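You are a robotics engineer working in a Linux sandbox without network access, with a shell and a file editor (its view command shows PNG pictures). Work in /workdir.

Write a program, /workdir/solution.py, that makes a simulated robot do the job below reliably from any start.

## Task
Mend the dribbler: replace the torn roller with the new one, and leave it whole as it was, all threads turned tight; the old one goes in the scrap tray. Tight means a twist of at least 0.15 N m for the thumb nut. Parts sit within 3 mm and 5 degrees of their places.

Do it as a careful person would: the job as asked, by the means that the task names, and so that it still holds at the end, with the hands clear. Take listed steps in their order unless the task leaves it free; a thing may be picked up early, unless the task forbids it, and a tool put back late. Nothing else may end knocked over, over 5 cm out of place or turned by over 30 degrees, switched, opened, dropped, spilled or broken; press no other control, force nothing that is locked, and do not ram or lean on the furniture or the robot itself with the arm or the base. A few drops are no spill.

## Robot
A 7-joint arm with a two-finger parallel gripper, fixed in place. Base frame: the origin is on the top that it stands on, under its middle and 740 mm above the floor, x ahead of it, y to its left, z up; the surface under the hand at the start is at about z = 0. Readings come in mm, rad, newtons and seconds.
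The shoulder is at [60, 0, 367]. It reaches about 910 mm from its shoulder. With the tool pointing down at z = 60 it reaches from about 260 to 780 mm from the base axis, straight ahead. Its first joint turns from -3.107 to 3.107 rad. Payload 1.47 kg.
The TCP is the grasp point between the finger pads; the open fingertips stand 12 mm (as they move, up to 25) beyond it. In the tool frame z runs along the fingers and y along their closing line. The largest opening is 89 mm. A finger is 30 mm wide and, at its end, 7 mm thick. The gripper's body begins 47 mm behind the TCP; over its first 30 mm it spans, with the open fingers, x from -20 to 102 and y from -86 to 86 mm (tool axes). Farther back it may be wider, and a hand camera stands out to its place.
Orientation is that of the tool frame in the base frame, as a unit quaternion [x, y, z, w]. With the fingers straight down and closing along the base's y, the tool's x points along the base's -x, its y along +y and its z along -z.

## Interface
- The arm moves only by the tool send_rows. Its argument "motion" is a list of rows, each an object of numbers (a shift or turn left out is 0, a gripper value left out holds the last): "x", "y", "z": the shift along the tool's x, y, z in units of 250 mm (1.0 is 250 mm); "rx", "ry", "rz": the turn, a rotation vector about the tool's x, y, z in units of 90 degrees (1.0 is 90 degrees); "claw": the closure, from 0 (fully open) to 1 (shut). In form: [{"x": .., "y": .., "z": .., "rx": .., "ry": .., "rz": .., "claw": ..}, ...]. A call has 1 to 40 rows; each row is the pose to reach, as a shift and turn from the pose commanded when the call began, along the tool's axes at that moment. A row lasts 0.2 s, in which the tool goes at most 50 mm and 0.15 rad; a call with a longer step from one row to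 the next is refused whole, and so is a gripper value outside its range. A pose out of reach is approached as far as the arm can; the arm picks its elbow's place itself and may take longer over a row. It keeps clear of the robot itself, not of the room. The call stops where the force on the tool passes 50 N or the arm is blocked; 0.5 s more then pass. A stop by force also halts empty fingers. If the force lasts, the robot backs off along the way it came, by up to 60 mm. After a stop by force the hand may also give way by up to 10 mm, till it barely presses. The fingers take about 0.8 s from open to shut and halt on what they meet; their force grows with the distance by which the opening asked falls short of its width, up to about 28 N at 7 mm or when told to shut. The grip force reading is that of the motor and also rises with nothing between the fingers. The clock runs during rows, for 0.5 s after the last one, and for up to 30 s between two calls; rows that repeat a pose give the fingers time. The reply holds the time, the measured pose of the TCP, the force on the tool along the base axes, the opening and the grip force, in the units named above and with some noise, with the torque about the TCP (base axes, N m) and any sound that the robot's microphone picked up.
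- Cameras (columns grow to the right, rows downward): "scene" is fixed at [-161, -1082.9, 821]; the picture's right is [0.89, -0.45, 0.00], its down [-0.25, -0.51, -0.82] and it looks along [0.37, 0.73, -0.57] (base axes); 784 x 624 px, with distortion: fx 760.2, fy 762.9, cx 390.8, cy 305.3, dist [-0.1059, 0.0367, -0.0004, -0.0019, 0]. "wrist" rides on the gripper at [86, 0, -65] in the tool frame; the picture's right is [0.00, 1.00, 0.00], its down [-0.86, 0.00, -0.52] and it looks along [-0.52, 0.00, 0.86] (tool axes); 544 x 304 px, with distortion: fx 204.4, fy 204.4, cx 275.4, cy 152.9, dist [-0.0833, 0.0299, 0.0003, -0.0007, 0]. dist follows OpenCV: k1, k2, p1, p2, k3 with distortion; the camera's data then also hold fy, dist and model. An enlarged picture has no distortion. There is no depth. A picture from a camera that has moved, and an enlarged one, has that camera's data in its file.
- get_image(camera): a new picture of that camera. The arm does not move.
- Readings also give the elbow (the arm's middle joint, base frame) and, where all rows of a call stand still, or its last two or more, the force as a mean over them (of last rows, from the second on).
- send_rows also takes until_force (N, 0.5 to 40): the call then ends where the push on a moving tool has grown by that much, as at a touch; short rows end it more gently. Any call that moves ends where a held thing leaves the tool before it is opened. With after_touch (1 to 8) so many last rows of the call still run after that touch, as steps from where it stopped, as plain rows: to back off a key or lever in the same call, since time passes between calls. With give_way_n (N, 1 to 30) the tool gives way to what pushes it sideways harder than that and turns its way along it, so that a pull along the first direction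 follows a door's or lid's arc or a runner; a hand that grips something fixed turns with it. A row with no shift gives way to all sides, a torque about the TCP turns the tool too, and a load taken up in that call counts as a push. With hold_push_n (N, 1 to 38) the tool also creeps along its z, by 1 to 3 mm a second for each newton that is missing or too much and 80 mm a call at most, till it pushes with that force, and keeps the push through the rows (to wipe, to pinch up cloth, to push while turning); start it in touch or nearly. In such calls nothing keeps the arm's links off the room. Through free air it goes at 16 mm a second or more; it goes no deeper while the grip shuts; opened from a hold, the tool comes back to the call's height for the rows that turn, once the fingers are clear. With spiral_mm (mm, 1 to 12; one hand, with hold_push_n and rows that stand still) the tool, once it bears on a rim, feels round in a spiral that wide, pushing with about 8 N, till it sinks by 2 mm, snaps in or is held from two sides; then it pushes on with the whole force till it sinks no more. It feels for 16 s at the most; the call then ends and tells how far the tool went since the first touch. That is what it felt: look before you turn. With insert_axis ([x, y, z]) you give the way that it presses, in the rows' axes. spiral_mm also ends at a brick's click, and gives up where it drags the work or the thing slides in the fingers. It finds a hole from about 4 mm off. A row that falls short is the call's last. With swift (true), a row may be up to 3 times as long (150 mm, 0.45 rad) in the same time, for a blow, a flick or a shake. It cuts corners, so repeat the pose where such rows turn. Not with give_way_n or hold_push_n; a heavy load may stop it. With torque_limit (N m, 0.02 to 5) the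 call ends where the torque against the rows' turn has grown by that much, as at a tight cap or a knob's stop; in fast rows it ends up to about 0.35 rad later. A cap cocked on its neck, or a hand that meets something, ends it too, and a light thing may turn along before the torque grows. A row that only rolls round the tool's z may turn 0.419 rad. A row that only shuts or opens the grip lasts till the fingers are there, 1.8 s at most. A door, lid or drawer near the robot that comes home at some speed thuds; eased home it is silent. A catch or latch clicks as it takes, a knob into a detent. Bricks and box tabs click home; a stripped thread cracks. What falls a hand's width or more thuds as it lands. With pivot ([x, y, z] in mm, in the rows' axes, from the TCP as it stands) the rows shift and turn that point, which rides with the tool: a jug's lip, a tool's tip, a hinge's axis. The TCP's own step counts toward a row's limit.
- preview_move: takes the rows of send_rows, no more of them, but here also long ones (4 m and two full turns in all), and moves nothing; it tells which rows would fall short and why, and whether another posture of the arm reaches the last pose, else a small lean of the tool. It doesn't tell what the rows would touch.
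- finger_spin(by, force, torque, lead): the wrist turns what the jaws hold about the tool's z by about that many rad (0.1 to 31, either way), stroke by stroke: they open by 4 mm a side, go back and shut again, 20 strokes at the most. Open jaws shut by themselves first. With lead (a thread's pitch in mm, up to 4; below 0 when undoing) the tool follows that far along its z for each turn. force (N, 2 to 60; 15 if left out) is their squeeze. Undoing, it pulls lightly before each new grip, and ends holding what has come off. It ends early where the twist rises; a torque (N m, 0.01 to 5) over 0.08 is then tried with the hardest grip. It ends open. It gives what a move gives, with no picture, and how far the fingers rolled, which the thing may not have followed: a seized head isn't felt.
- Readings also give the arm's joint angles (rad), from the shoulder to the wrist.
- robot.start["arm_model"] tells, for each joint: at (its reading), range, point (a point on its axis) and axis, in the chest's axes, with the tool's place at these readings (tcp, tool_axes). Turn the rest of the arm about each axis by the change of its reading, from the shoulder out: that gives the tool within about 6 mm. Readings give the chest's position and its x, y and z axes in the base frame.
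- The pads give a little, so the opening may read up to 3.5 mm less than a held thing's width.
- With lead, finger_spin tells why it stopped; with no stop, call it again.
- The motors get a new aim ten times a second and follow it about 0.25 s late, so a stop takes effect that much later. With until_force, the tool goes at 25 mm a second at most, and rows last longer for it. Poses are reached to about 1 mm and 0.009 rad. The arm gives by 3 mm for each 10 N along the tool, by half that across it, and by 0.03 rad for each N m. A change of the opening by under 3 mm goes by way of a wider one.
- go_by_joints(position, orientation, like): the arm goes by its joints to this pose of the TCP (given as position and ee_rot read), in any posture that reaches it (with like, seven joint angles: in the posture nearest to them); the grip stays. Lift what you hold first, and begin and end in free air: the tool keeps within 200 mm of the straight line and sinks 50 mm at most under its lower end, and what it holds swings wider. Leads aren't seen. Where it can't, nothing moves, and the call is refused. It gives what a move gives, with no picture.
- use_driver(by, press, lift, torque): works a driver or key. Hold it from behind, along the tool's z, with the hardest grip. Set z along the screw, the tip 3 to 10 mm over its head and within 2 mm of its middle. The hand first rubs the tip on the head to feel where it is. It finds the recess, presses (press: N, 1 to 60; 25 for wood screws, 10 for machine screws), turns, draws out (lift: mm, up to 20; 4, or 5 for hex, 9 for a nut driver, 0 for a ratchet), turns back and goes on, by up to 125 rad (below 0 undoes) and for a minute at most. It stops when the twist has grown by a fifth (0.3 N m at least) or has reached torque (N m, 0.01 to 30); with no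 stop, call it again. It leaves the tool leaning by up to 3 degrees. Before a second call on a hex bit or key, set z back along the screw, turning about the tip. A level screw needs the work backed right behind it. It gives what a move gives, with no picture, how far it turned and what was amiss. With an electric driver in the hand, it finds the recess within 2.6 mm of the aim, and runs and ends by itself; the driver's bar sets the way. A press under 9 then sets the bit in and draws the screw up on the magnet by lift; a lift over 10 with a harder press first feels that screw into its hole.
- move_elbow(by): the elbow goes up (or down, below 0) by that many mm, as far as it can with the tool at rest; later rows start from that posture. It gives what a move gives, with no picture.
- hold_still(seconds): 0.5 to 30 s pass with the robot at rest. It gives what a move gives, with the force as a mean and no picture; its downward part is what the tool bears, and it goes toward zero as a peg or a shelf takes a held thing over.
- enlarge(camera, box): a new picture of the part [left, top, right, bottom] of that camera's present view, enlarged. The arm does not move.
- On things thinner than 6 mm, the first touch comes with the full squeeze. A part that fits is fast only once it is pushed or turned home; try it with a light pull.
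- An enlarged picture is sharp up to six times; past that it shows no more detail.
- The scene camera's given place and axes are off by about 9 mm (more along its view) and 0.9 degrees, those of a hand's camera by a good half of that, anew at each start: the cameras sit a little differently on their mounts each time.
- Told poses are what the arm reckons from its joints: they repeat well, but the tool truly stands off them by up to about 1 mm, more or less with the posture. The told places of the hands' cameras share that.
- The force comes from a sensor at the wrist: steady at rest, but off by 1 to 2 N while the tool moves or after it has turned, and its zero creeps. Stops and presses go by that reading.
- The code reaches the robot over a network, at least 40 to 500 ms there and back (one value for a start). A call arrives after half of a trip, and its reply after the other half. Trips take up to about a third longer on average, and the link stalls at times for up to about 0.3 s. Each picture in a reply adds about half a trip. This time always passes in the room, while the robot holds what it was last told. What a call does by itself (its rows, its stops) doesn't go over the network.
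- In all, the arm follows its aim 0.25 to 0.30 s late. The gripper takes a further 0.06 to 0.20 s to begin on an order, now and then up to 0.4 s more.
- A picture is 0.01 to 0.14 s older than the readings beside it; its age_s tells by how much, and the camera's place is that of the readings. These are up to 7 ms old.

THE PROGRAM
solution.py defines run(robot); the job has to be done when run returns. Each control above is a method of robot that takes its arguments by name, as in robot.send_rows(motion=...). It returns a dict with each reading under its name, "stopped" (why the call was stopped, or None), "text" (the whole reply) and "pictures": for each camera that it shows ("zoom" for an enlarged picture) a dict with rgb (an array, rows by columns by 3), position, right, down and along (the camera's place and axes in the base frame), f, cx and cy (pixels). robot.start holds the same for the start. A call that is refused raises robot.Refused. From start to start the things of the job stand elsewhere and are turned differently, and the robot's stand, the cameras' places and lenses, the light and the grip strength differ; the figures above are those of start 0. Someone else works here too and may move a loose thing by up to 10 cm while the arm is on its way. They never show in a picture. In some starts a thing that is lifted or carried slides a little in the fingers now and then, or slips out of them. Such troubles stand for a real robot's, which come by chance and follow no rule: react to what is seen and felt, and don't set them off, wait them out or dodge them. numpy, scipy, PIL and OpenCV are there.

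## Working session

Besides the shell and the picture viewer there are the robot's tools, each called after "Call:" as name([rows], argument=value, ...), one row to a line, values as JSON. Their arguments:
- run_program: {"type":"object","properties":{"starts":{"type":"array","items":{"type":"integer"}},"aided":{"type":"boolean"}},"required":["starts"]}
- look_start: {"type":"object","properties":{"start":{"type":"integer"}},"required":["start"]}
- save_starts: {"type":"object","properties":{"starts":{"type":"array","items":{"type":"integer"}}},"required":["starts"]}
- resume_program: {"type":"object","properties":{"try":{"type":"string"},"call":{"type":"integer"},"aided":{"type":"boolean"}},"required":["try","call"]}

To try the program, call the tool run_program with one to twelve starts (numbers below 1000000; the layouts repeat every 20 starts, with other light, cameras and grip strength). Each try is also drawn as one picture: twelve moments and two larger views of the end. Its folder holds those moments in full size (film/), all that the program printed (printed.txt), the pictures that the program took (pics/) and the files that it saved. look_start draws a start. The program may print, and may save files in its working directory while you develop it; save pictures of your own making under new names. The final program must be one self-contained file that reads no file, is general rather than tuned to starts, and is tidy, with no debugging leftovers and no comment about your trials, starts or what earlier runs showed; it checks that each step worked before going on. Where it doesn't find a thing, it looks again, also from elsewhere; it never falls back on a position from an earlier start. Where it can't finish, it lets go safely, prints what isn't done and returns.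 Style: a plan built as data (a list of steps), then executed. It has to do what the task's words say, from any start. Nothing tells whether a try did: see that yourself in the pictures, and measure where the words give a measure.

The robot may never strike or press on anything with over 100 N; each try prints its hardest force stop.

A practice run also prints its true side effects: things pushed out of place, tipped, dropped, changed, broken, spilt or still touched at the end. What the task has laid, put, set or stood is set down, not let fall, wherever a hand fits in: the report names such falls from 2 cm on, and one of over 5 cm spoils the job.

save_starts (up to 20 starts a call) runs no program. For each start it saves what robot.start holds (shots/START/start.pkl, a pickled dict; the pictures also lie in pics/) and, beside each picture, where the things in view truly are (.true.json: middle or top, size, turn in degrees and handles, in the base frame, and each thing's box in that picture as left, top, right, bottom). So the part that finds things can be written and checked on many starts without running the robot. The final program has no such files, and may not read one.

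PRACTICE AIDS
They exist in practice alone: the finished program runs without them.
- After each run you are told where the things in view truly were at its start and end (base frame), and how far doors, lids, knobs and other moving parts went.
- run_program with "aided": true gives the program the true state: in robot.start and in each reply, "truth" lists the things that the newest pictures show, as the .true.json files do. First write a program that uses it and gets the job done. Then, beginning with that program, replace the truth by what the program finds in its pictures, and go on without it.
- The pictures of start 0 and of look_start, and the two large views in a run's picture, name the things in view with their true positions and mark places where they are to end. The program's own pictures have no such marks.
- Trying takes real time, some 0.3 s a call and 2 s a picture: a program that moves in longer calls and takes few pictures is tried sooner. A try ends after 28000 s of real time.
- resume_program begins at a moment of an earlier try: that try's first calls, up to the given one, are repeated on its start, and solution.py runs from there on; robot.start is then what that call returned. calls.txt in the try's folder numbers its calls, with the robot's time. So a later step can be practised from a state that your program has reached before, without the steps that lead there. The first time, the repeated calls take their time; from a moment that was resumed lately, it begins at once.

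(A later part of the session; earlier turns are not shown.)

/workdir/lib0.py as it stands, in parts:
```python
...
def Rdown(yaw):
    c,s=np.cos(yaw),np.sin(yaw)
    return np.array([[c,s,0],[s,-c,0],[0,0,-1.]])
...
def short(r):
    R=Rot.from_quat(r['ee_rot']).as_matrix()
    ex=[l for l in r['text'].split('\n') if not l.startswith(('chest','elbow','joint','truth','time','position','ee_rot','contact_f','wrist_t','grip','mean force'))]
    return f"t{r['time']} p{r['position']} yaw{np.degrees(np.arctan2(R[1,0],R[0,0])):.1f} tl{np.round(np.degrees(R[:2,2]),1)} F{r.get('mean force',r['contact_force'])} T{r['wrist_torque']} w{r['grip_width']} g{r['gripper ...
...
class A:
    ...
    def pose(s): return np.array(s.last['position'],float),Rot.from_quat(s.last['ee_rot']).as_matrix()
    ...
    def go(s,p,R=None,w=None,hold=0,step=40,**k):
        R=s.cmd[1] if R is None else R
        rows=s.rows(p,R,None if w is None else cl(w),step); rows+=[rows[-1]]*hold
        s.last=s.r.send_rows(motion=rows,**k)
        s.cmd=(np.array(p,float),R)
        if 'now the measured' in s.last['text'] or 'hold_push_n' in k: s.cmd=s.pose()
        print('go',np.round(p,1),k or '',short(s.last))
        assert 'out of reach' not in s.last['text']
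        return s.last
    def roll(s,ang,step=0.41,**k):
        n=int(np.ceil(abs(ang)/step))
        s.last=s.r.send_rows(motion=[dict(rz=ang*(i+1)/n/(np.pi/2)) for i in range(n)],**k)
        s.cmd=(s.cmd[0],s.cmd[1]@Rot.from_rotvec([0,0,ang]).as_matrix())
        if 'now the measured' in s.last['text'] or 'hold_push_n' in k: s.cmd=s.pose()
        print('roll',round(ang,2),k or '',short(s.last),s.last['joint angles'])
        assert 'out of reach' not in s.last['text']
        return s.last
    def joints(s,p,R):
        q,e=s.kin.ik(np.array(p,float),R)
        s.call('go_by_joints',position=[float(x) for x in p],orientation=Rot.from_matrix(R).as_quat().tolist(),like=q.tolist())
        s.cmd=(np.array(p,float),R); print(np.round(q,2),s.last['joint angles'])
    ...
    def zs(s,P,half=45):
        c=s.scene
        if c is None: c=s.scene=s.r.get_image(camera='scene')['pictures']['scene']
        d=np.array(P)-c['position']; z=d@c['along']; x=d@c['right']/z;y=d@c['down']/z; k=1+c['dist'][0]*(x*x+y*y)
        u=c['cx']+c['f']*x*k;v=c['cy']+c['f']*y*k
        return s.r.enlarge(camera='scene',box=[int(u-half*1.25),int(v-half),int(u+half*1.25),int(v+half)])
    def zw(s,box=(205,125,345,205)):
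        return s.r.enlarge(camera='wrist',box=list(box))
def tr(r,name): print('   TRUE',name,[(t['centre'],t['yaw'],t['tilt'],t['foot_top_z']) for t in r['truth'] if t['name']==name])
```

Call:
run_program(starts=[1,3,9], aided=true)

```text
start 1: the program ran to its end; ended at 30 s after 25 calls; force stops 0; side effects: none; picture: runs/007_start1/film.png
truly, at the start (base frame, mm): new roller middle [430.0, -73.0, 28.0], turned -117.0 degrees; drive gear middle [385.0, -145.0, 84.0], turned -45.0 degrees; side plate middle [402.0, -162.0, 98.0], turned -45.0 degrees; thumb nut middle [419.0, -179.0, 104.0], turned -45.0 degrees; torn roller middle [385.0, -145.0, 49.0], turned -45.0 degrees; scrap tray top [313.0, -30.0, 4.0], turned -64.0 degrees; leaflet middle [550.0, 50.0, 133.0], turned -51.0 degrees; scrap tray middle [313.0, -30.0, 15.0], turned -64.0 degrees
truly, at the end (base frame, mm): new roller middle [430.0, -73.0, 28.0], turned -117.0 degrees; drive gear middle [385.0, -145.0, 84.0], turned -45.0 degrees; side plate middle [402.0, -162.0, 98.0], turned -45.0 degrees; thumb nut middle [419.0, -179.0, 104.0], turned -45.0 degrees; torn roller middle [385.0, -145.0, 49.0], turned -45.0 degrees; scrap tray top [313.0, -30.0, 4.0], turned -64.0 degrees; scrap tray middle [313.0, -30.0, 15.0], turned -64.0 degrees; leaflet middle [550.0, 50.0, 133.0], turned -51.0 degrees
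-0.2] F[0.6, -0.4, 0.4] T[0.09, 0.01, 0.04] w40.0 g0.0 
go [ 419.8 -179.8  160. ]  t9.8 p[419.9, -179.6, 160.0] yaw-44.9 tl[ 0.3 -0.2] F[0.6, -0.5, 0.4] T[0.09, 0.03, 0.04] w40.0 g0.1 
go [ 419.6 -179.6  160. ]  t10.6 p[419.9, -179.6, 160.0] yaw-44.9 tl[ 0.3 -0.2] F[0.6, -0.4, 0.3] T[0.08, 0.02, 0.04] w40.0 g0.1 
go [ 419.4 -179.4  160. ]  t11.5 p[418.8, -179.1, 159.9] yaw-44.9 tl[ 0.3 -0.2] F[0.6, -0.6, 0.5] T[0.11, 0.02, 0.04] w40.0 g0.1 
go [ 419.2 -179.2  160. ]  t12.3 p[419.0, -179.2, 160.0] yaw-44.9 tl[ 0.3 -0.2] F[0.7, -0.6, 0.4] T[0.11, 0.03, 0.03] w40.0 g0.1 
go [ 418.9 -178.9  160. ]  t13.2 p[418.9, -179.1, 160.0] yaw-44.9 tl[ 0.3 -0.2] F[0.7, -0.6, 0.3] T[0.12, 0.03, 0.03] w40.0 g0.0 
go [ 418.9 -178.9  160. ]  t14.0 p[418.9, -179.1, 160.0] yaw-44.9 tl[ 0.3 -0.2] F[0.75, -0.59, 0.34] T[0.08, 0.04, 0.04] w40.0 g0.1 
go [ 419.2 -178.7  160. ]  t14.9 p[418.9, -179.1, 160.0] yaw-44.9 tl[ 0.3 -0.2] F[0.7, -0.4, 0.3] T[0.09, 0.03, 0.04] w40.0 g0.1 
go [ 419.4 -178.5  160. ]  t15.7 p[418.9, -179.1, 160.0] yaw-44.9 tl[ 0.3 -0.2] F[0.7, -0.4, 0.1] T[0.08, 0.03, 0.04] w40.0 g0.1 
go [ 419.6 -178.3  160. ]  t16.6 p[419.7, -177.7, 159.9] yaw-44.8 tl[ 0.3 -0.2] F[0.7, -0.4, 0.1] T[0.08, 0.04, 0.04] w40.0 g0.0 
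go [ 419.8 -178.1  160. ]  t17.4 p[419.6, -177.8, 159.9] yaw-44.9 tl[ 0.3 -0.2] F[0.6, -0.4, 0.0] T[0.08, 0.02, 0.04] w40.0 g0.1 
go [ 419.6 -178.3  160. ]  t18.3 p[419.6, -177.8, 159.9] yaw-44.9 tl[ 0.3 -0.2] F[0.5, -0.5, -0.1] T[0.09, 0.01, 0.04] w40.0 g0.0 
go [ 419.4 -178.5  160. ]  t19.1 p[419.6, -177.8, 159.9] yaw-44.9 tl[ 0.3 -0.2] F[0.5, -0.6, 0.0] T[0.11, 0.0, 0.04] w40.0 g0.0 
go [ 419.2 -178.7  160. ]  t19.9 p[418.9, -179.1, 159.9] yaw-44.9 tl[ 0.3 -0.2] F[0.4, -0.2, 0.4] T[0.05, 0.0, 0.04] w40.0 g0.1 
go [ 418.9 -178.9  160. ]  t20.8 p[418.9, -179.0, 159.9] yaw-44.9 tl[ 0.3 -0.2] F[0.5, -0.2, 0.3] T[0.04, 0.0, 0.04] w40.0 g0.0 
go [ 418.9 -178.9  160. ]  t22.6 p[418.9, -179.0, 159.9] yaw-44.9 tl[ 0.3 -0.2] F[0.54, -0.18, 0.28] T[0.03, 0.01, 0.04] w40.0 g0.0 
roll 2.5  t24.8 p[419.1, -179.2, 159.7] yaw171.7 tl[ 0.2 -0.1] F[0.1, -0.2, -0.2] T[0.02, 0.01, 0.0] w40.0 g0.1  [-0.29, 0.082, -0.171, 2.498, 0.024, 0.557, 2.805]
roll -5.0  t28.0 p[419.2, -178.4, 159.9] yaw98.6 tl[0.1 0.2] F[0.3, -0.2, -0.3] T[0.04, 0.0, 0.02] w40.0 g0.0  [-0.527, 0.082, 0.065, 2.498, -0.002, 0.56, -2.183]
roll 2.5  t30.1 p[419.1, -178.9, 159.7] yaw-45.3 tl[0.  0.1] F[0.5, -0.4, -0.2] T[0.09, 0.02, 0.04] w40.0 g0.0  [-0.367, 0.084, -0.096, 2.496, 0.019, 0.564, 0.314]

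start 3: the program ran to its end; ended at 33 s after 25 calls; force stops 0; side effects: none; picture: runs/007_start3/film.png
truly, at the start (base frame, mm): new roller middle [422.0, -195.0, 28.0], turned 142.0 degrees; drive gear middle [421.0, -39.0, 84.0], turned -45.0 degrees; side plate middle [438.0, -56.0, 98.0], turned -45.0 degrees; thumb nut middle [455.0, -73.0, 104.0], turned -45.0 degrees; torn roller middle [421.0, -39.0, 49.0], turned -45.0 degrees; scrap tray top [291.0, 121.0, 4.0], turned -82.0 degrees; leaflet middle [586.0, 158.0, 133.0], turned -47.0 degrees; scrap tray middle [291.0, 121.0, 15.0], turned -82.0 degrees
truly, at the end (base frame, mm): new roller middle [422.0, -195.0, 28.0], turned 142.0 degrees; drive gear middle [421.0, -39.0, 84.0], turned -45.0 degrees; side plate middle [438.0, -56.0, 98.0], turned -45.0 degrees; thumb nut middle [455.0, -73.0, 104.0], turned -45.0 degrees; torn roller middle [421.0, -39.0, 49.0], turned -45.0 degrees; scrap tray top [291.0, 121.0, 4.0], turned -82.0 degrees; leaflet middle [586.0, 158.0, 133.0], turned -47.0 degrees; scrap tray middle [291.0, 121.0, 15.0], turned -82.0 degrees
.8 p[455.4, -73.8, 159.9] yaw-45.0 tl[0.2 0.2] F[-1.5, -1.1, -0.1] T[0.17, -0.17, -0.02] w40.0 g0.1 
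go [455.8 -73.8 160. ]  t11.6 p[455.4, -73.8, 159.9] yaw-45.0 tl[0.1 0.3] F[-1.6, -1.1, 0.1] T[0.18, -0.19, -0.01] w40.0 g0.1 
go [455.6 -73.6 160. ]  t12.5 p[455.4, -73.8, 159.9] yaw-45.0 tl[0.2 0.2] F[-1.5, -1.2, 0.3] T[0.16, -0.17, -0.02] w40.0 g0.1 
go [455.4 -73.4 160. ]  t13.4 p[455.4, -73.8, 159.9] yaw-45.0 tl[0.2 0.2] F[-1.8, -1.1, 0.2] T[0.17, -0.21, -0.02] w40.0 g0.1 
go [455.2 -73.2 160. ]  t14.3 p[455.4, -73.8, 159.9] yaw-45.0 tl[0.2 0.2] F[-1.6, -1.0, 0.4] T[0.15, -0.18, -0.03] w40.0 g0.1 
go [454.9 -72.9 160. ]  t15.2 p[454.4, -72.6, 159.9] yaw-45.0 tl[0.2 0.2] F[-1.6, -1.2, 0.4] T[0.19, -0.18, -0.02] w40.0 g0.0 
go [454.9 -72.9 160. ]  t16.1 p[454.5, -72.7, 159.9] yaw-45.0 tl[0.2 0.2] F[-1.6, -1.3, 0.27] T[0.19, -0.19, -0.02] w40.0 g0.2 
go [455.2 -72.7 160. ]  t17.1 p[454.5, -72.7, 159.9] yaw-45.0 tl[0.2 0.2] F[-1.5, -1.2, 0.4] T[0.17, -0.17, -0.02] w40.0 g0.1 
go [455.4 -72.5 160. ]  t18.0 p[455.5, -72.8, 160.0] yaw-45.0 tl[0.1 0.3] F[-1.8, -1.3, 0.5] T[0.19, -0.22, -0.02] w40.0 g0.1 
go [455.6 -72.3 160. ]  t18.9 p[455.4, -72.8, 160.0] yaw-45.0 tl[0.2 0.2] F[-1.7, -1.2, 0.2] T[0.17, -0.2, -0.02] w40.0 g0.1 
go [455.8 -72.1 160. ]  t19.7 p[455.4, -72.8, 160.0] yaw-45.0 tl[0.2 0.2] F[-1.5, -1.2, 0.2] T[0.18, -0.16, -0.02] w40.0 g0.0 
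go [455.6 -72.3 160. ]  t20.7 p[455.4, -72.8, 160.0] yaw-45.0 tl[0.2 0.2] F[-1.6, -1.1, 0.4] T[0.16, -0.18, -0.02] w40.0 g0.1 
go [455.4 -72.5 160. ]  t21.6 p[455.4, -72.8, 160.0] yaw-45.0 tl[0.2 0.2] F[-1.8, -1.2, 0.1] T[0.16, -0.21, -0.02] w40.0 g0.0 
go [455.2 -72.7 160. ]  t22.5 p[455.4, -72.8, 160.0] yaw-45.0 tl[0.2 0.2] F[-1.9, -1.3, 0.0] T[0.18, -0.22, -0.02] w40.0 g0.0 
go [454.9 -72.9 160. ]  t23.4 p[454.5, -72.9, 159.9] yaw-45.0 tl[0.2 0.2] F[-1.6, -1.1, 0.4] T[0.16, -0.18, -0.02] w40.0 g0.0 
go [454.9 -72.9 160. ]  t25.3 p[454.6, -72.9, 159.9] yaw-45.0 tl[0.2 0.2] F[-1.54, -1.1, 0.34] T[0.15, -0.18, -0.03] w40.0 g0.1 
roll 2.5  t27.7 p[454.5, -73.0, 159.5] yaw171.9 tl[0. 0.] F[-0.1, 0.4, 0.2] T[-0.06, -0.02, -0.01] w40.0 g0.0  [0.166, 0.089, -0.344, 2.494, 0.058, 0.564, 3.06]
roll -5.0  t31.0 p[455.0, -73.1, 159.9] yaw98.4 tl[0.2 0. ] F[-1.1, -0.7, 0.1] T[0.12, -0.13, -0.01] w40.0 g0.1  [-0.152, 0.082, -0.031, 2.496, 0.007, 0.56, -1.906]
roll 2.5  t33.1 p[455.1, -72.6, 159.5] yaw-45.2 tl[-0.  -0.1] F[-1.9, -1.1, 0.0] T[0.16, -0.24, -0.02] w40.0 g0.0  [-0.009, 0.087, -0.171, 2.491, 0.024, 0.567, 0.59]

start 9: the program ran to its end; ended at 28 s after 25 calls; force stops 0; side effects: none; picture: runs/007_start9/film.png
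truly, at the start (base frame, mm): new roller middle [739.0, -339.0, 28.0], turned 19.0 degrees; drive gear middle [527.0, -145.0, 84.0], turned -45.0 degrees; side plate middle [544.0, -162.0, 98.0], turned -45.0 degrees; thumb nut middle [561.0, -179.0, 104.0], turned -45.0 degrees; torn roller middle [527.0, -145.0, 49.0], turned -45.0 degrees; scrap tray top [315.0, -52.0, 4.0], turned -63.0 degrees; scrap tray middle [315.0, -52.0, 15.0], turned -63.0 degrees
truly, at the end (base frame, mm): new roller middle [739.0, -339.0, 28.0], turned 19.0 degrees; drive gear middle [527.0, -145.0, 84.0], turned -45.0 degrees; side plate middle [544.0, -162.0, 98.0], turned -45.0 degrees; thumb nut middle [561.0, -179.0, 104.0], turned -45.0 degrees; torn roller middle [527.0, -145.0, 49.0], turned -45.0 degrees; scrap tray top [315.0, -52.0, 4.0], turned -63.0 degrees; leaflet middle [703.0, 51.0, 133.0], turned -35.0 degrees; scrap tray middle [315.0, -52.0, 15.0], turned -63.0 degrees
p[561.4, -179.8, 160.4] yaw-45.2 tl[0.2 0.2] F[0.2, -0.1, 0.1] T[0.0, 0.01, 0.02] w39.5 g0.1 
go [ 561.8 -179.8  160. ]  t9.0 p[561.4, -179.9, 160.4] yaw-45.2 tl[0.2 0.2] F[0.1, -0.1, 0.3] T[0.0, 0.01, 0.01] w39.5 g0.1 
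go [ 561.6 -179.6  160. ]  t9.8 p[561.4, -179.8, 160.4] yaw-45.2 tl[0.2 0.2] F[0.1, -0.1, 0.3] T[-0.01, 0.01, 0.02] w39.5 g0.1 
go [ 561.4 -179.4  160. ]  t10.6 p[561.3, -179.9, 160.4] yaw-45.2 tl[0.2 0.2] F[-0.1, 0.0, 0.3] T[-0.01, -0.01, 0.01] w39.5 g0.1 
go [ 561.2 -179.2  160. ]  t11.4 p[561.0, -178.7, 160.2] yaw-45.2 tl[0.2 0.2] F[0.2, -0.1, 0.0] T[0.0, 0.03, 0.01] w39.5 g0.0 
go [ 560.9 -178.9  160. ]  t12.1 p[560.9, -178.8, 160.3] yaw-45.2 tl[0.2 0.2] F[0.2, -0.1, 0.1] T[0.01, 0.02, 0.02] w39.5 g0.0 
go [ 560.9 -178.9  160. ]  t12.9 p[560.9, -178.8, 160.2] yaw-45.2 tl[0.2 0.2] F[0.18, -0.01, 0.19] T[-0.01, 0.04, 0.02] w39.5 g0.1 
go [ 561.2 -178.7  160. ]  t13.7 p[560.9, -178.8, 160.2] yaw-45.2 tl[0.2 0.2] F[0.0, -0.1, 0.3] T[0.0, 0.01, 0.02] w39.5 g0.0 
go [ 561.4 -178.5  160. ]  t14.5 p[560.9, -178.8, 160.2] yaw-45.2 tl[0.2 0.2] F[0.0, -0.1, 0.3] T[0.01, 0.0, 0.01] w39.5 g0.1 
go [ 561.6 -178.3  160. ]  t15.3 p[561.8, -178.5, 160.3] yaw-45.2 tl[0.2 0.2] F[0.1, 0.0, 0.2] T[0.0, 0.01, 0.01] w39.5 g0.1 
go [ 561.8 -178.1  160. ]  t16.1 p[561.8, -178.6, 160.3] yaw-45.2 tl[0.2 0.2] F[0.1, -0.1, 0.1] T[0.01, 0.01, 0.02] w39.5 g0.1 
go [ 561.6 -178.3  160. ]  t16.9 p[561.8, -178.6, 160.3] yaw-45.2 tl[0.2 0.2] F[0.1, -0.1, 0.1] T[0.01, 0.02, 0.01] w39.5 g0.0 
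go [ 561.4 -178.5  160. ]  t17.6 p[561.8, -178.6, 160.3] yaw-45.2 tl[0.2 0.2] F[0.2, 0.0, 0.2] T[-0.01, 0.03, 0.01] w39.5 g0.0 
go [ 561.2 -178.7  160. ]  t18.4 p[561.0, -179.0, 160.4] yaw-45.2 tl[0.2 0.2] F[0.2, 0.0, 0.2] T[-0.01, 0.03, 0.01] w39.5 g0.0 
go [ 560.9 -178.9  160. ]  t19.2 p[561.0, -179.0, 160.4] yaw-45.2 tl[0.2 0.2] F[0.2, -0.1, 0.3] T[0.0, 0.02, 0.01] w39.5 g0.0 
go [ 560.9 -178.9  160. ]  t21.0 p[561.0, -179.0, 160.4] yaw-45.2 tl[0.2 0.2] F[0.2, 0.0, 0.32] T[-0.04, 0.03, 0.02] w39.5 g0.2 
roll 2.5  t23.0 p[561.0, -179.3, 160.1] yaw171.6 tl[ 0.2 -0. ] F[0.0, -0.2, 0.4] T[0.03, 0.0, 0.0] w39.5 g0.1  [0.089, 0.478, -0.463, 1.977, 0.305, 0.749, 2.735]
roll -5.0  t26.1 p[561.4, -178.8, 160.5] yaw98.5 tl[ 0.3 -0.1] F[0.0, -0.1, 0.5] T[0.0, 0.0, 0.01] w39.5 g0.1  [-0.74, 0.468, 0.422, 1.981, -0.278, 0.744, -1.869]
roll 2.5  t28.1 p[561.4, -178.7, 160.2] yaw-45.3 tl[0.3 0. ] F[0.2, 0.3, 0.4] T[-0.03, 0.02, 0.01] w39.5 g0.0  [-0.344, 0.431, 0.002, 1.983, 0.003, 0.724, 0.445]
```

```bash
cd /workdir; ls -ld --time-style=full-iso runs/*
```

```text
drwxr-xr-x 4 agent agent 4096 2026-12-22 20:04:01.892125942 +0000 runs/002_start1
drwxr-xr-x 4 agent agent 4096 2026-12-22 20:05:27.196129540 +0000 runs/003_start1
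drwxr-xr-x 4 agent agent 4096 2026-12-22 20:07:49.288135533 +0000 runs/004_start1
drwxr-xr-x 4 agent agent 4096 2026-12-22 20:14:25.000152224 +0000 runs/005_start1
drwxr-xr-x 4 agent agent 4096 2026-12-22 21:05:08.868280609 +0000 runs/006_start1
drwxr-xr-x 4 agent agent 4096 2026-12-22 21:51:09.208397035 +0000 runs/007_start1
drwxr-xr-x 4 agent agent 4096 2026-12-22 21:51:08.340396999 +0000 runs/007_start3
drwxr-xr-x 4 agent agent 4096 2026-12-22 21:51:08.340396999 +0000 runs/007_start9
```

```bash
cd /workdir; cat lib0.py > solution.py; cat >> solution.py <<'E'
def run(robot):
    a=A(robot)
    T={t['name']:t for t in robot.start['truth']}
    g=np.array(T['drive gear']['centre'])*[1,1,0];th=np.radians(T['drive gear']['yaw']);u=np.array([np.cos(th),np.sin(th),0]);v=np.array([-u[1],u[0],0]);n=g+48*u
    R=Rdown(th); az=np.arctan2(n[1],n[0]-60)
    H=(205,150,345,230)
    a.joints(n+330*Z,R)
    a.go(n+160*Z,w=36)
    a.roll(2.4-a.last['joint angles'][6])
    z=125.5
    a.go(n+z*Z,step=15)
    for k in range(12):
        a.go(n+z*Z,w=0); a.go(n+(z+0.6)*Z)
        a.roll(-4.8); z+=0.8*4.8/2/np.pi
        f0=a.go(n+z*Z)['contact_force'][2]
        r=a.go(n+(z+2.5)*Z)
        if r['contact_force'][2]-f0>-2.5: break
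        a.go(n+z*Z,w=34)
        a.roll(4.8)
    a.go(n+150*Z,step=10); tr(a.zw(H),'thumb nut')
    a.roll(2.4)
    P=g+110*u-110*v
    a.go(P+160*Z,R); a.go(P+42*Z); a.go(P+22*Z,step=3,until_force=4); a.zw(H)
    a.go(a.cmd[0],w=40); a.go(P+60*Z); tr(a.zw(),'thumb nut'); a.go(P+160*Z)
    G=g+18*u
    a.go(g+24*u+150*Z,Rdown(th-np.pi/2)); a.zw((200,110,350,195)); a.zs(g+24*u+90*Z,42)
    a.go(G+150*Z,R); a.go(G+114*Z,step=15); a.go(G+114*Z,w=0); a.zw((195,120,355,230))
    a.go(G+140*Z,step=4); tr(a.zw((195,120,355,230)),'side plate')
    P=g+40*u-110*v
    a.go(G+150*Z);a.go(P+150*Z);a.go(P+36*Z); a.go(P+18*Z,step=3,until_force=4);a.go(a.cmd[0],w=40); a.go(P+70*Z); tr(a.zw((195,100,355,210)),'side plate'); a.go(P+160*Z,w=52)
    a.go(g+24*u+150*Z,Rdown(th-np.pi/2)); a.zw((200,110,350,195)); a.zs(g+24*u+90*Z,42)
    a.go(g+150*Z,R); a.zw((215,120,335,190)); a.go(g+101*Z,step=15); a.go(g+101*Z,w=0); a.zw(H)
    a.go(g+140*Z,step=4); tr(a.zw(H),'drive gear')
    P=g-35*u-110*v
    a.go(g+150*Z);a.go(P+150*Z);a.go(P+36*Z); a.go(P+18*Z,step=3,until_force=4);a.go(a.cmd[0],w=52); a.go(P+70*Z); tr(a.zw(),'drive gear'); a.go(P+160*Z,w=36)
    a.go(g+24*u+150*Z,Rdown(th-np.pi/2)); a.zw((200,110,350,195)); a.zs(g+24*u+90*Z,42)
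    a.go(g+150*Z,R); a.zw((215,120,335,190)); a.go(g+80*Z,step=15); a.go(g+80*Z,w=0); a.zw(H)
    a.go(g+175*Z,step=6); tr(a.zw((195,130,355,250)),'torn roller'); a.zs(g+130*Z,50)
    print('-'*3000)
E
```

```text
(no output)
```

Call:
run_program(starts=[3], aided=true)

```text
start 3: the program ran to its end; ended at 171 s after 115 calls; force stops 1, the hardest at 50 N; side effects: none; picture: runs/008_start3/film.png
truly, at the start (base frame, mm): new roller middle [422.0, -195.0, 28.0], turned 142.0 degrees; drive gear middle [421.0, -39.0, 84.0], turned -45.0 degrees; side plate middle [438.0, -56.0, 98.0], turned -45.0 degrees; thumb nut middle [455.0, -73.0, 104.0], turned -45.0 degrees; torn roller middle [421.0, -39.0, 49.0], turned -45.0 degrees; scrap tray top [291.0, 121.0, 4.0], turned -82.0 degrees; leaflet middle [586.0, 158.0, 133.0], turned -47.0 degrees; scrap tray middle [291.0, 121.0, 15.0], turned -82.0 degrees
truly, at the end (base frame, mm): new roller middle [425.0, -197.0, 28.0], turned 140.0 degrees; drive gear middle [421.0, -39.0, 84.0], turned -45.0 degrees; side plate middle [576.0, -55.0, 8.0], turned -93.0 degrees; thumb nut middle [425.0, -197.0, 64.0], turned -175.0 degrees; torn roller middle [421.0, -39.0, 49.0], turned -45.0 degrees; scrap tray top [291.0, 121.0, 4.0], turned -82.0 degrees; leaflet middle [586.0, 158.0, 133.0], turned -47.0 degrees; scrap tray middle [291.0, 121.0, 15.0], turned -82.0 degrees
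------------------------------------------------------------------------------------------------------------------------------------------------------------------------------------------------------------------------------------------------------------------------------------------------------------------------------------------------------------------------------------------------------------------------------------------------------------------------------------------------------------------------------------------------------------------------------------------------------------------------------------------------------------------------------------------------------------------------------------------------------------------------------------------------------------------------------------------------------------------------------------------------------------------------------------------------------------------------------------------------------------------------------------------------------------------------------------------------------------------------------------------------------------------------------------------------------------------------------------------------------------------------------------------------------------------------------------------------------------------------------------------------------------------------------------------------------------------------------------------------------------------------------------------------------------------------------------------------------------------------------------------------------------------------------------------------------------------------------------------------------------------------------------------------------------------------------------------------------------------------------------------------------------------------------------------------------------------------------------------------------------------------------------------------------------------------------------------------------------------------------------------------------------------------------------------------------------------------------------------------------------------------------------------------------------------------------------------------------------------------------------------------------------------------------------------------------------------------------------------------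---------------------------------------------------------------------------------------------------
```

```bash
cd /workdir; R=$(ls -d runs/* | tail -1); echo $R; grep -v '^-----' $R/printed.txt | cut -c1-190 | sed 's/^go \[[^]]*\]/go/' | awk 'NR<20 || NR>45'; ls $R/pics/*zoom.png | xargs -n1 basename | tr '\n' ' '
```

```text
runs/008_start3
go_by_joints  t4.3 p[454.9, -73.2, 330.1] yaw-45.0 tl[0.  0.1] F[-1.4, -1.1, -0.2] T[0.15, -0.16, -0.02] w88.8 g0.1 
[-0.18 -0.23  0.    2.27  0.    1.1   0.6 ] [-0.183, -0.225, 0.0, 2.269, 0.003, 1.098, 0.6]
go  t6.2 p[454.4, -73.0, 160.1] yaw-45.0 tl[0.1 0.3] F[-1.7, -0.8, 0.2] T[0.1, -0.2, -0.03] w36.1 g0.0 
roll 1.81  t7.9 p[454.9, -72.9, 160.1] yaw-148.8 tl[0.2 0.2] F[-0.5, -0.5, 0.0] T[0.06, -0.06, -0.01] w36.1 g0.0  [-0.065, 0.084, -0.117, 2.496, 0.021, 0.56, 2.398]
go  t9.3 p[454.4, -72.8, 125.8] yaw-148.5 tl[0.1 0. ] F[-0.6, -0.2, 0.4] T[0.04, -0.08, 0.0] w36.1 g0.2 
go  t10.6 p[454.3, -73.0, 125.6] yaw-148.5 tl[0.2 0.2] F[-0.29, -0.51, 0.2] T[0.05, -0.01, -0.01] w24.1 g27.6 
go  t11.7 p[454.3, -73.0, 125.6] yaw-148.5 tl[-0.   0.1] F[-3.1, -0.7, 0.2] T[0.1, 0.03, 0.0] w24.1 g27.5 
roll -4.8  t14.8 p[454.3, -72.7, 126.1] yaw126.8 tl[0. 0.] F[-3.9, -0.5, 1.3] T[0.1, -0.18, -0.02] w24.1 g28.1  [-0.761, 0.215, 0.548, 2.499, -0.248, 0.469, -2.215]
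go  t15.6 p[454.3, -72.8, 126.1] yaw126.9 tl[0.1 0.1] F[-4.18, -0.77, 1.76] T[0.19, -0.13, -0.01] w24.1 g27.5 
go  t16.5 p[454.3, -72.8, 126.1] yaw126.6 tl[0.1 0.1] F[-1.8, -1.8, -6.8] T[0.1, -0.17, 0.01] w24.1 g27.3 
go  t18.0 p[455.0, -72.9, 126.2] yaw126.6 tl[0.1 0.1] F[-0.9, -0.6, 0.1] T[0.1, -0.11, -0.01] w33.6 g0.0 
roll 4.8  t21.1 p[455.2, -72.8, 125.7] yaw-148.7 tl[0.1 0. ] F[-0.6, -0.2, 0.2] T[0.02, -0.08, -0.01] w33.6 g0.1  [-0.017, 0.185, -0.157, 2.501, 0.068, 0.457, 2.363]
go  t22.4 p[455.1, -72.6, 126.5] yaw-148.5 tl[0.1 0. ] F[-0.44, -0.08, 0.26] T[0.03, -0.11, -0.04] w24.1 g27.9 
go  t23.3 p[455.1, -72.6, 126.5] yaw-148.5 tl[0.1 0. ] F[-0.3, 0.3, 0.5] T[0.02, -0.13, -0.02] w24.1 g27.5 
roll -4.8  t26.4 p[454.8, -73.8, 127.2] yaw126.8 tl[ 0.2 -0.2] F[-1.4, -3.4, 0.0] T[0.13, -0.17, -0.04] w24.1 g27.8  [-0.707, 0.204, 0.497, 2.501, -0.222, 0.468, -2.232]
go  t27.4 p[454.7, -73.8, 127.2] yaw126.8 tl[ 0.3 -0.2] F[-2.01, -3.1, 0.29] T[0.06, -0.17, -0.04] w24.1 g27.7 
go  t28.3 p[454.7, -73.8, 127.2] yaw126.8 tl[ 0.3 -0.2] F[1.1, -4.2, -6.2] T[0.14, -0.21, -0.02] w24.1 g27.6 
go  t29.7 p[454.9, -72.4, 126.9] yaw126.5 tl[-0.2  0.2] F[-1.1, -0.4, 0.1] T[0.05, -0.14, 0.0] w33.6 g0.0 
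roll 4.8  t32.9 p[455.5, -73.2, 126.6] yaw-148.9 tl[0.1 0. ] F[-0.5, -0.5, 0.1] T[0.07, -0.06, -0.01] w33.6 g0.1  [-0.065, 0.182, -0.113, 2.501, 0.049, 0.459, 2.379]
go  t80.2 p[454.8, -72.9, 129.5] yaw126.5 tl[ 0.1 -0.1] F[-0.8, -0.5, 0.2] T[0.06, -0.1, -0.02] w33.9 g0.1 
roll 4.8  t83.3 p[455.0, -73.3, 129.3] yaw-148.8 tl[ 0.3 -0. ] F[-0.5, -0.1, 0.3] T[0.01, -0.07, -0.01] w33.9 g0.1  [0.007, 0.175, -0.182, 2.505, 0.07, 0.464, 2.363]
go  t84.6 p[454.8, -72.9, 129.3] yaw-148.6 tl[ 0.1 -0.1] F[-0.85, 0.36, 0.52] T[0.09, -0.03, -0.03] w24.1 g28.1 
go  t85.5 p[454.8, -72.9, 129.3] yaw-148.6 tl[ 0.1 -0.1] F[-1.3, 1.2, 0.3] T[0.09, -0.04, -0.02] w24.1 g28.4 
roll -4.8  t88.6 p[454.5, -73.1, 129.8] yaw126.6 tl[-0.1 -0.1] F[-1.2, -0.5, 0.2] T[0.05, -0.1, -0.03] w24.1 g27.6  [-0.653, 0.19, 0.449, 2.498, -0.182, 0.478, -2.26]
go  t89.5 p[454.5, -73.1, 129.8] yaw126.5 tl[-0.1 -0.1] F[-1.09, -0.5, 0.31] T[0.07, -0.09, 0.01] w24.1 g27.9 
go  t90.4 p[454.5, -73.1, 129.8] yaw126.5 tl[-0.1 -0.1] F[1.3, -0.8, -5.6] T[0.03, -0.15, 0.0] w24.1 g28.0 
go  t91.8 p[454.5, -73.0, 129.8] yaw126.5 tl[-0.1 -0.1] F[-0.9, -0.5, 0.1] T[0.07, -0.1, -0.01] w33.9 g0.0 
roll 4.8  t94.9 p[454.8, -72.6, 129.5] yaw-148.8 tl[0.1 0.1] F[-0.6, -0.2, 0.2] T[0.01, -0.08, -0.01] w33.9 g0.0  [0.021, 0.175, -0.195, 2.501, 0.08, 0.471, 2.353]
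go  t96.2 p[454.9, -72.6, 129.6] yaw-148.6 tl[-0.1  0.2] F[-0.55, -0.26, 0.24] T[0.04, -0.06, -0.02] w24.1 g28.1 
go  t97.9 p[454.9, -72.6, 129.6] yaw-148.7 tl[0.1 0.1] F[1.2, -0.3, -3.0] T[-0.02, -0.13, -0.04] w24.1 g28.0 
roll -4.8  t101.0 p[455.0, -73.2, 131.5] yaw126.8 tl[ 0.1 -0.1] F[-3.3, -2.1, 0.1] T[0.01, -0.05, -0.02] w24.1 g27.9  [-0.632, 0.183, 0.431, 2.498, -0.169, 0.482, -2.271]
go  t102.8 p[455.0, -73.3, 130.4] yaw126.5 tl[-0.1 -0.1] F[-2.27, -0.99, -0.14] T[0.05, -0.09, -0.01] w24.1 g27.6 
go  t103.7 p[455.1, -73.2, 132.4] yaw126.5 tl[ 0.1 -0.1] F[-0.9, -0.2, 0.1] T[0.02, -0.11, -0.02] w24.1 g28.8 
go  t104.8 p[454.9, -72.6, 149.6] yaw126.5 tl[ 0.1 -0.1] F[-0.9, -0.4, -0.2] T[0.04, -0.1, -0.02] w24.1 g27.9 
   TRUE thumb nut [([455.0, -72.0, 128.0], -4.0, 0, [120.0, 136.0])]
roll 2.4  t106.8 p[455.2, -72.7, 150.1] yaw-10.7 tl[0.  0.1] F[-1.8, -1.3, -0.3] T[0.18, -0.2, -0.03] w24.1 g27.9  [-0.4, 0.115, 0.213, 2.496, -0.044, 0.534, 0.037]
go  t108.5 p[421.1, -194.8, 159.6] yaw-45.0 tl[ 0.2 -0.2] F[-1.8, -1.4, 0.3] T[0.2, -0.2, -0.02] w24.1 g27.8 
go  t110.0 p[427.9, -199.7, 71.1] yaw-45.2 tl[ 0.6 -0.6] F[-1.9, -1.1, -0.4] T[0.14, -0.21, -0.02] w23.5 g27.4 stops so far: 1, the hardest at 50 N | stopped in row 3:
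go {'until_force': 4} t111.2 p[428.4, -199.7, 70.9] yaw-45.2 tl[ 0.7 -0.7] F[0.0, 0.0, 0.9] T[0.0, 0.02, 0.0] w23.5 g27.8 stops so far: 1, the hardest at 50 N | stoppe
go  t112.7 p[428.4, -199.6, 70.8] yaw-45.0 tl[ 0.7 -0.7] F[0.16, 0.13, 0.26] T[0.0, 0.04, 0.0] w40.3 g0.0 stops so far: 1, the hardest at 50 N
go  t113.6 p[428.0, -199.5, 109.0] yaw-45.2 tl[ 0.8 -0.7] F[0.3, -0.4, 0.5] T[0.07, 0.05, 0.01] w40.3 g0.1 stops so far: 1, the hardest at 50 N
   TRUE thumb nut [([425.0, -197.0, 64.0], -175.0, 0, [56.0, 72.0])]
go  t115.2 p[427.5, -198.6, 209.1] yaw-45.2 tl[ 0.7 -0.7] F[0.0, -0.1, -0.1] T[0.03, 0.0, 0.0] w40.3 g0.1 stops so far: 1, the hardest at 50 N
go  t118.3 p[444.3, -60.3, 198.5] yaw-135.0 tl[ 0.  -0.1] F[0.7, 0.5, 0.3] T[-0.08, 0.05, 0.02] w40.3 g0.2 stops so far: 1, the hardest at 50 N
go  t121.8 p[439.8, -56.1, 199.0] yaw-44.6 tl[ 0.1 -0. ] F[0.1, -0.3, 0.1] T[0.04, 0.03, -0.01] w40.3 g0.2 stops so far: 1, the hardest at 50 N
go  t123.1 p[440.7, -56.1, 162.2] yaw-44.8 tl[-0.  -0.1] F[-0.2, -0.3, 0.2] T[0.05, -0.02, -0.01] w40.3 g0.0 stops so far: 1, the hardest at 50 N
go  t124.6 p[440.6, -56.1, 162.2] yaw-44.8 tl[ 0.1 -0. ] F[-0.04, -0.25, 0.04] T[0.03, 0.04, 0.0] w0.0 g19.9 stops so far: 1, the hardest at 50 N
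go  t126.9 p[440.8, -56.0, 188.9] yaw-44.8 tl[ 0.1 -0. ] F[-0.2, 0.1, 0.1] T[-0.02, -0.03, -0.01] w0.0 g19.7 stops so far: 1, the hardest at 50 N
   TRUE side plate [([438.0, -56.0, 98.0], -45.0, 1, [90.0, 106.0])]
go  t128.0 p[440.5, -55.9, 198.6] yaw-44.8 tl[ 0.1 -0. ] F[0.2, -0.1, -0.1] T[0.03, 0.03, 0.0] w0.0 g19.4 stops so far: 1, the hardest at 50 N
go  t129.3 p[377.4, -149.5, 198.6] yaw-44.8 tl[ 0.1 -0. ] F[0.2, 0.0, -0.1] T[-0.01, 0.05, 0.0] w0.0 g19.7 stops so far: 1, the hardest at 50 N
go  t130.6 p[378.9, -149.7, 83.9] yaw-44.8 tl[-0.1  0. ] F[-0.4, -0.4, -0.4] T[0.06, -0.05, 0.0] w0.0 g19.7 stops so far: 1, the hardest at 50 N
go {'until_force': 4} t132.5 p[378.4, -149.6, 66.4] yaw-44.8 tl[-0.  -0.1] F[-0.1, 0.1, 0.2] T[0.0, -0.02, -0.01] w0.0 g20.0 stops so far: 1, the hardest at 50 N
go  t133.8 p[378.3, -149.5, 66.3] yaw-44.8 tl[-0.  -0.1] F[0.01, -0.06, 0.09] T[0.0, -0.02, -0.01] w40.0 g0.1 stops so far: 1, the hardest at 50 N
go  t134.9 p[377.8, -149.8, 118.5] yaw-44.9 tl[ 0.2 -0.3] F[-0.2, -0.4, 0.0] T[0.07, -0.02, 0.0] w40.0 g0.1 stops so far: 1, the hardest at 50 N
   TRUE side plate [([438.0, -56.0, 98.0], -45.0, 1, [90.0, 106.0])]
go  t136.4 p[377.4, -148.8, 208.5] yaw-44.9 tl[ 0.3 -0.2] F[0.4, -0.1, -0.1] T[0.02, 0.06, -0.02] w52.1 g0.1 stops so far: 1, the hardest at 50 N
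go  t139.5 p[444.5, -60.1, 199.0] yaw-135.0 tl[ 0.  -0.4] F[1.0, 0.5, 0.2] T[-0.06, 0.11, 0.01] w52.1 g0.0 stops so far: 1, the hardest at 50 N
go  t143.0 p[427.7, -43.7, 198.5] yaw-44.7 tl[ 0.4 -0. ] F[0.2, -0.1, 0.0] T[0.02, 0.03, -0.01] w52.1 g0.1 stops so far: 1, the hardest at 50 N
go  t144.8 p[427.3, -43.4, 149.5] yaw-44.9 tl[0.3 0. ] F[0.1, -0.2, -0.1] T[0.03, 0.01, -0.01] w52.1 g0.1 stops so far: 1, the hardest at 50 N
go  t146.2 p[427.5, -43.5, 149.5] yaw-44.9 tl[ 0.5 -0.1] F[-0.12, -0.02, 0.13] T[0.02, 0.01, -0.01] w0.0 g23.1 stops so far: 1, the hardest at 50 N
go  t149.1 p[427.4, -43.0, 188.2] yaw-44.9 tl[ 0.5 -0.1] F[0.0, 0.0, -0.1] T[0.0, 0.0, -0.01] w0.0 g22.9 stops so far: 1, the hardest at 50 N
   TRUE drive gear [([421.0, -39.0, 84.0], -45.0, 0, [77.0, 90.0])]
go  t150.2 p[428.1, -43.0, 199.1] yaw-44.9 tl[ 0.5 -0.1] F[0.5, -0.3, 0.5] T[0.05, 0.06, -0.01] w0.0 g23.2 stops so far: 1, the hardest at 50 N
go  t151.5 p[324.8, -96.7, 198.2] yaw-44.9 tl[0.6 0.1] F[-0.1, 0.1, 0.0] T[-0.03, -0.01, -0.01] w0.0 g22.5 stops so far: 1, the hardest at 50 N
go  t152.8 p[325.1, -96.8, 84.3] yaw-44.9 tl[0.1 0.1] F[0.4, 0.0, 0.0] T[0.0, 0.05, 0.0] w0.0 g22.5 stops so far: 1, the hardest at 50 N
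go {'until_force': 4} t154.7 p[325.8, -97.1, 66.6] yaw-44.9 tl[ 0.4 -0. ] F[0.1, 0.2, 0.0] T[-0.02, 0.01, 0.0] w0.0 g22.9 stops so far: 1, the hardest at 50 N
go  t156.2 p[325.7, -97.1, 66.6] yaw-44.9 tl[ 0.4 -0. ] F[-0.05, 0.14, -0.09] T[-0.01, -0.01, 0.0] w51.5 g0.0 stops so far: 1, the hardest at 50 N
go  t157.5 p[325.2, -96.1, 118.3] yaw-44.9 tl[ 0.4 -0. ] F[0.1, 0.0, -0.3] T[0.01, 0.01, -0.01] w51.5 g0.0 stops so far: 1, the hardest at 50 N
   TRUE drive gear [([421.0, -39.0, 84.0], -45.0, 0, [77.0, 90.0])]
go  t159.0 p[324.8, -96.4, 208.2] yaw-45.0 tl[ 0.4 -0.3] F[0.2, -0.2, 0.1] T[0.03, 0.02, -0.01] w35.6 g0.0 stops so far: 1, the hardest at 50 N
go  t162.2 p[444.9, -60.2, 198.7] yaw-134.7 tl[ 0.  -0.4] F[0.9, 0.7, -0.3] T[-0.09, 0.08, 0.0] w35.6 g0.1 stops so far: 1, the hardest at 50 N
go  t165.6 p[427.8, -43.6, 198.5] yaw-44.7 tl[0.3 0. ] F[0.4, -0.1, -0.1] T[0.02, 0.06, -0.01] w35.6 g0.0 stops so far: 1, the hardest at 50 N
go  t167.5 p[427.4, -43.9, 127.8] yaw-44.8 tl[0.3 0. ] F[0.3, -0.1, 0.1] T[0.02, 0.05, 0.0] w35.6 g0.0 stops so far: 1, the hardest at 50 N
go  t168.8 p[426.9, -44.4, 127.8] yaw-44.9 tl[ 0.1 -0. ] F[-1.04, -1.53, 0.5] T[-0.06, 0.1, 0.02] w20.7 g27.8 stops so far: 1, the hardest at 50 N
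go  t170.9 p[427.8, -43.3, 157.2] yaw-44.8 tl[0.3 0. ] F[0.0, -0.2, 0.1] T[0.03, -0.02, 0.0] w0.0 g22.9 stops so far: 1, the hardest at 50 N | stopped in row 7: the held thi
   TRUE torn roller [([421.0, -39.0, 49.0], -45.0, 0, [21.0, 77.0])]
077_zoom.png 083_zoom.png 087_zoom.png 090_zoom.png 091_zoom.png 096_zoom.png 099_zoom.png 107_zoom.png 110_zoom.png 111_zoom.png 114_zoom.png 117_zoom.png 119_zoom.png 127_zoom.png 131_zoom.png 132_zoom.png 134_zoom.png 137_zoom.png 140_zoom.png 141_zoom.png 
```

```bash
cd /workdir; grep -n "106.8" runs/008_start3/calls.txt; grep -o "stopped in row.*" runs/008_start3/printed.txt | head -3
python3 - <<'E'
s=open('lib0.py').read()
s=s.replace("""if 'now the measured' in s.last['text'] or 'hold_push_n' in k: s.cmd=s.pose()
        print('go',np.round(p,1),k or '',short(s.last))""","""if s.last['stopped'] or 'hold_push_n' in k or np.linalg.norm(s.pose()[0]-p)>8: s.cmd=s.pose()
        if k or s.last['stopped'] or w==0 or np.linalg.norm(s.pose()[0]-p)>1.5: print('go',np.round(p,1),k or '',short(s.last))""")
s=s.replace("'mean force'))]","'mean force','stops so'))]").replace("[:150]","[:250]")
open('lib0.py','w').write(s)
E
cat lib0.py > solution.py; cat >> solution.py <<'E'
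def run(robot):
    a=A(robot)
    g=np.array([420.6,-38.7,0]);th=np.radians(-45);u=np.array([np.cos(th),np.sin(th),0]);v=np.array([-u[1],u[0],0]);n=g+48*u
    R=Rdown(th)
    H=(205,150,345,230)
    Pn=g+10*u-190*v
    a.go(Pn+160*Z,R); a.go(Pn+42*Z); a.go(Pn+18*Z,step=3,until_force=4); a.zw(H)
    a.go(a.cmd[0],w=40); a.go(Pn+60*Z); tr(a.zw(),'thumb nut'); a.go(Pn+160*Z)
    G=g+18*u
    a.go(g+24*u+150*Z,Rdown(th-np.pi/2)); a.zw((200,110,350,195)); a.zs(g+24*u+90*Z,42)
    a.go(G+150*Z,R); a.go(G+114*Z,step=15); a.go(G+114*Z,w=0); a.zw((195,120,355,230))
    a.go(G+140*Z,step=4); tr(a.zw((195,120,355,230)),'side plate')
    Pp=g+10*u-125*v
    a.go(G+150*Z);a.go(Pp+150*Z);a.go(Pp+36*Z); a.go(Pp+18*Z,step=3,until_force=4);a.go(a.cmd[0],w=40); a.go(Pp+70*Z); tr(a.zw((195,100,355,210)),'side plate'); a.go(Pp+160*Z,w=52)
    a.go(g+24*u+150*Z,Rdown(th-np.pi/2)); a.zw((200,110,350,195)); a.zs(g+24*u+90*Z,42)
    a.go(g+150*Z,R); a.zw((215,120,335,190)); a.go(g+101*Z,step=15); a.go(g+101*Z,w=0); a.zw(H)
    a.go(g+140*Z,step=4); tr(a.zw(H),'drive gear')
    Pg=g-70*u-135*v
    a.go(g+150*Z);a.go(Pg+150*Z);a.go(Pg+36*Z); a.go(Pg+18*Z,step=3,until_force=4);a.go(a.cmd[0],w=52); a.go(Pg+70*Z); tr(a.zw(),'drive gear'); a.go(Pg+160*Z,w=36)
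    a.go(g+24*u+150*Z,Rdown(th-np.pi/2)); a.zw((200,110,350,195)); a.zs(g+24*u+90*Z,42)
    a.go(g+150*Z,R); a.zw((215,120,335,190)); a.go(g+80*Z,step=15); a.go(g+80*Z,w=0); a.zw(H)
    a.go(g+175*Z,step=6); tr(a.zw((195,130,355,250)),'torn roller'); a.zs(g+130*Z,50)
    Pt=np.array([291,121,0.])
    a.go(Pt+175*Z,Rdown(0)); a.go(Pt+75*Z); a.go(Pt+55*Z,step=3,until_force=4); a.go(a.cmd[0],w=36); a.go(Pt+160*Z); tr(a.zw((200,70,350,190)),'torn roller')
    a.go(g+24*u+160*Z,Rdown(th-np.pi/2)); a.zw((200,100,350,185)); a.zs(g+24*u+70*Z,50)
    Pr=np.array([422,-195,0.])
    a.go(Pr+160*Z,R); a.go(Pr+110*Z); a.zw(); a.go(Pr+59*Z,step=15); a.go(Pr+59*Z,w=0); a.go(Pr+175*Z); tr(a.zw((195,130,355,250)),'new roller')
    a.go(g+175*Z); a.zw((195,110,355,230)); 
    print('-'*3000)
E
```

```text
61:61 106.8 s send_rows
stopped in row 3: the force on the tool passed its limit at 50 N (the readings are from after the stop); the co
stopped in row 3: the force on the tool changed by as much as was asked; the commanded pose now lies on the row
stopped in row 7: the held thing left the tool; the commanded pose is now the measured one
```

Call:
resume_program(try="008_start3", call=61, aided=true)

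```text
start 3: the program ran to its end; ended at 204 s after 73 calls; force stops 0; side effects: roller new is still touched; picture: runs/009_start3/film.png
truly, at the start (base frame, mm): new roller middle [422.0, -195.0, 28.0], turned 142.0 degrees; drive gear middle [421.0, -39.0, 84.0], turned -45.0 degrees; side plate middle [438.0, -56.0, 98.0], turned -45.0 degrees; thumb nut middle [455.0, -73.0, 104.0], turned -45.0 degrees; torn roller middle [421.0, -39.0, 49.0], turned -45.0 degrees; scrap tray top [291.0, 121.0, 4.0], turned -82.0 degrees; leaflet middle [586.0, 158.0, 133.0], turned -47.0 degrees; scrap tray middle [291.0, 121.0, 15.0], turned -82.0 degrees
truly, at the end (base frame, mm): new roller middle [421.0, -40.0, 145.0], turned 142.0 degrees; drive gear middle [276.0, -85.0, 7.0], turned -45.0 degrees; side plate middle [343.0, -138.0, 8.0], turned -45.0 degrees; thumb nut middle [293.0, -180.0, 8.0], turned -176.0 degrees; torn roller middle [291.0, 121.0, 32.0], turned 0.0 degrees; scrap tray top [291.0, 121.0, 4.0], turned -82.0 degrees; leaflet middle [586.0, 158.0, 133.0], turned -47.0 degrees; scrap tray middle [291.0, 121.0, 15.0], turned -82.0 degrees
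------------------------------------------------------------------------------------------------------------------------------------------------------------------------------------------------------------------------------------------------------------------------------------------------------------------------------------------------------------------------------------------------------------------------------------------------------------------------------------------------------------------------------------------------------------------------------------------------------------------------------------------------------------------------------------------------------------------------------------------------------------------------------------------------------------------------------------------------------------------------------------------------------------------------------------------------------------------------------------------------------------------------------------------------------------------------------------------------------------------------------------------------------------------------------------------------------------------------------------------------------------------------------------------------------------------------------------------------------------------------------------------------------------------------------------------------------------------------------------------------------------------------------------------------------------------------------------------------------------------------------------------------------------------------------------------------------------------------------------------------------------------------------------------------------------------------------------------------------------------------------------------------------------------------------------------------------------------------------------------------------------------------------------------------------------------------------------------------------------------------------------------------------------------------------------------------------------------------------------------------------------------------------------------------------------------------------------------------------------------------------------------------------------------------------------------------------------------------------------------------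---------------------------------------------------------------------------------------------------
```

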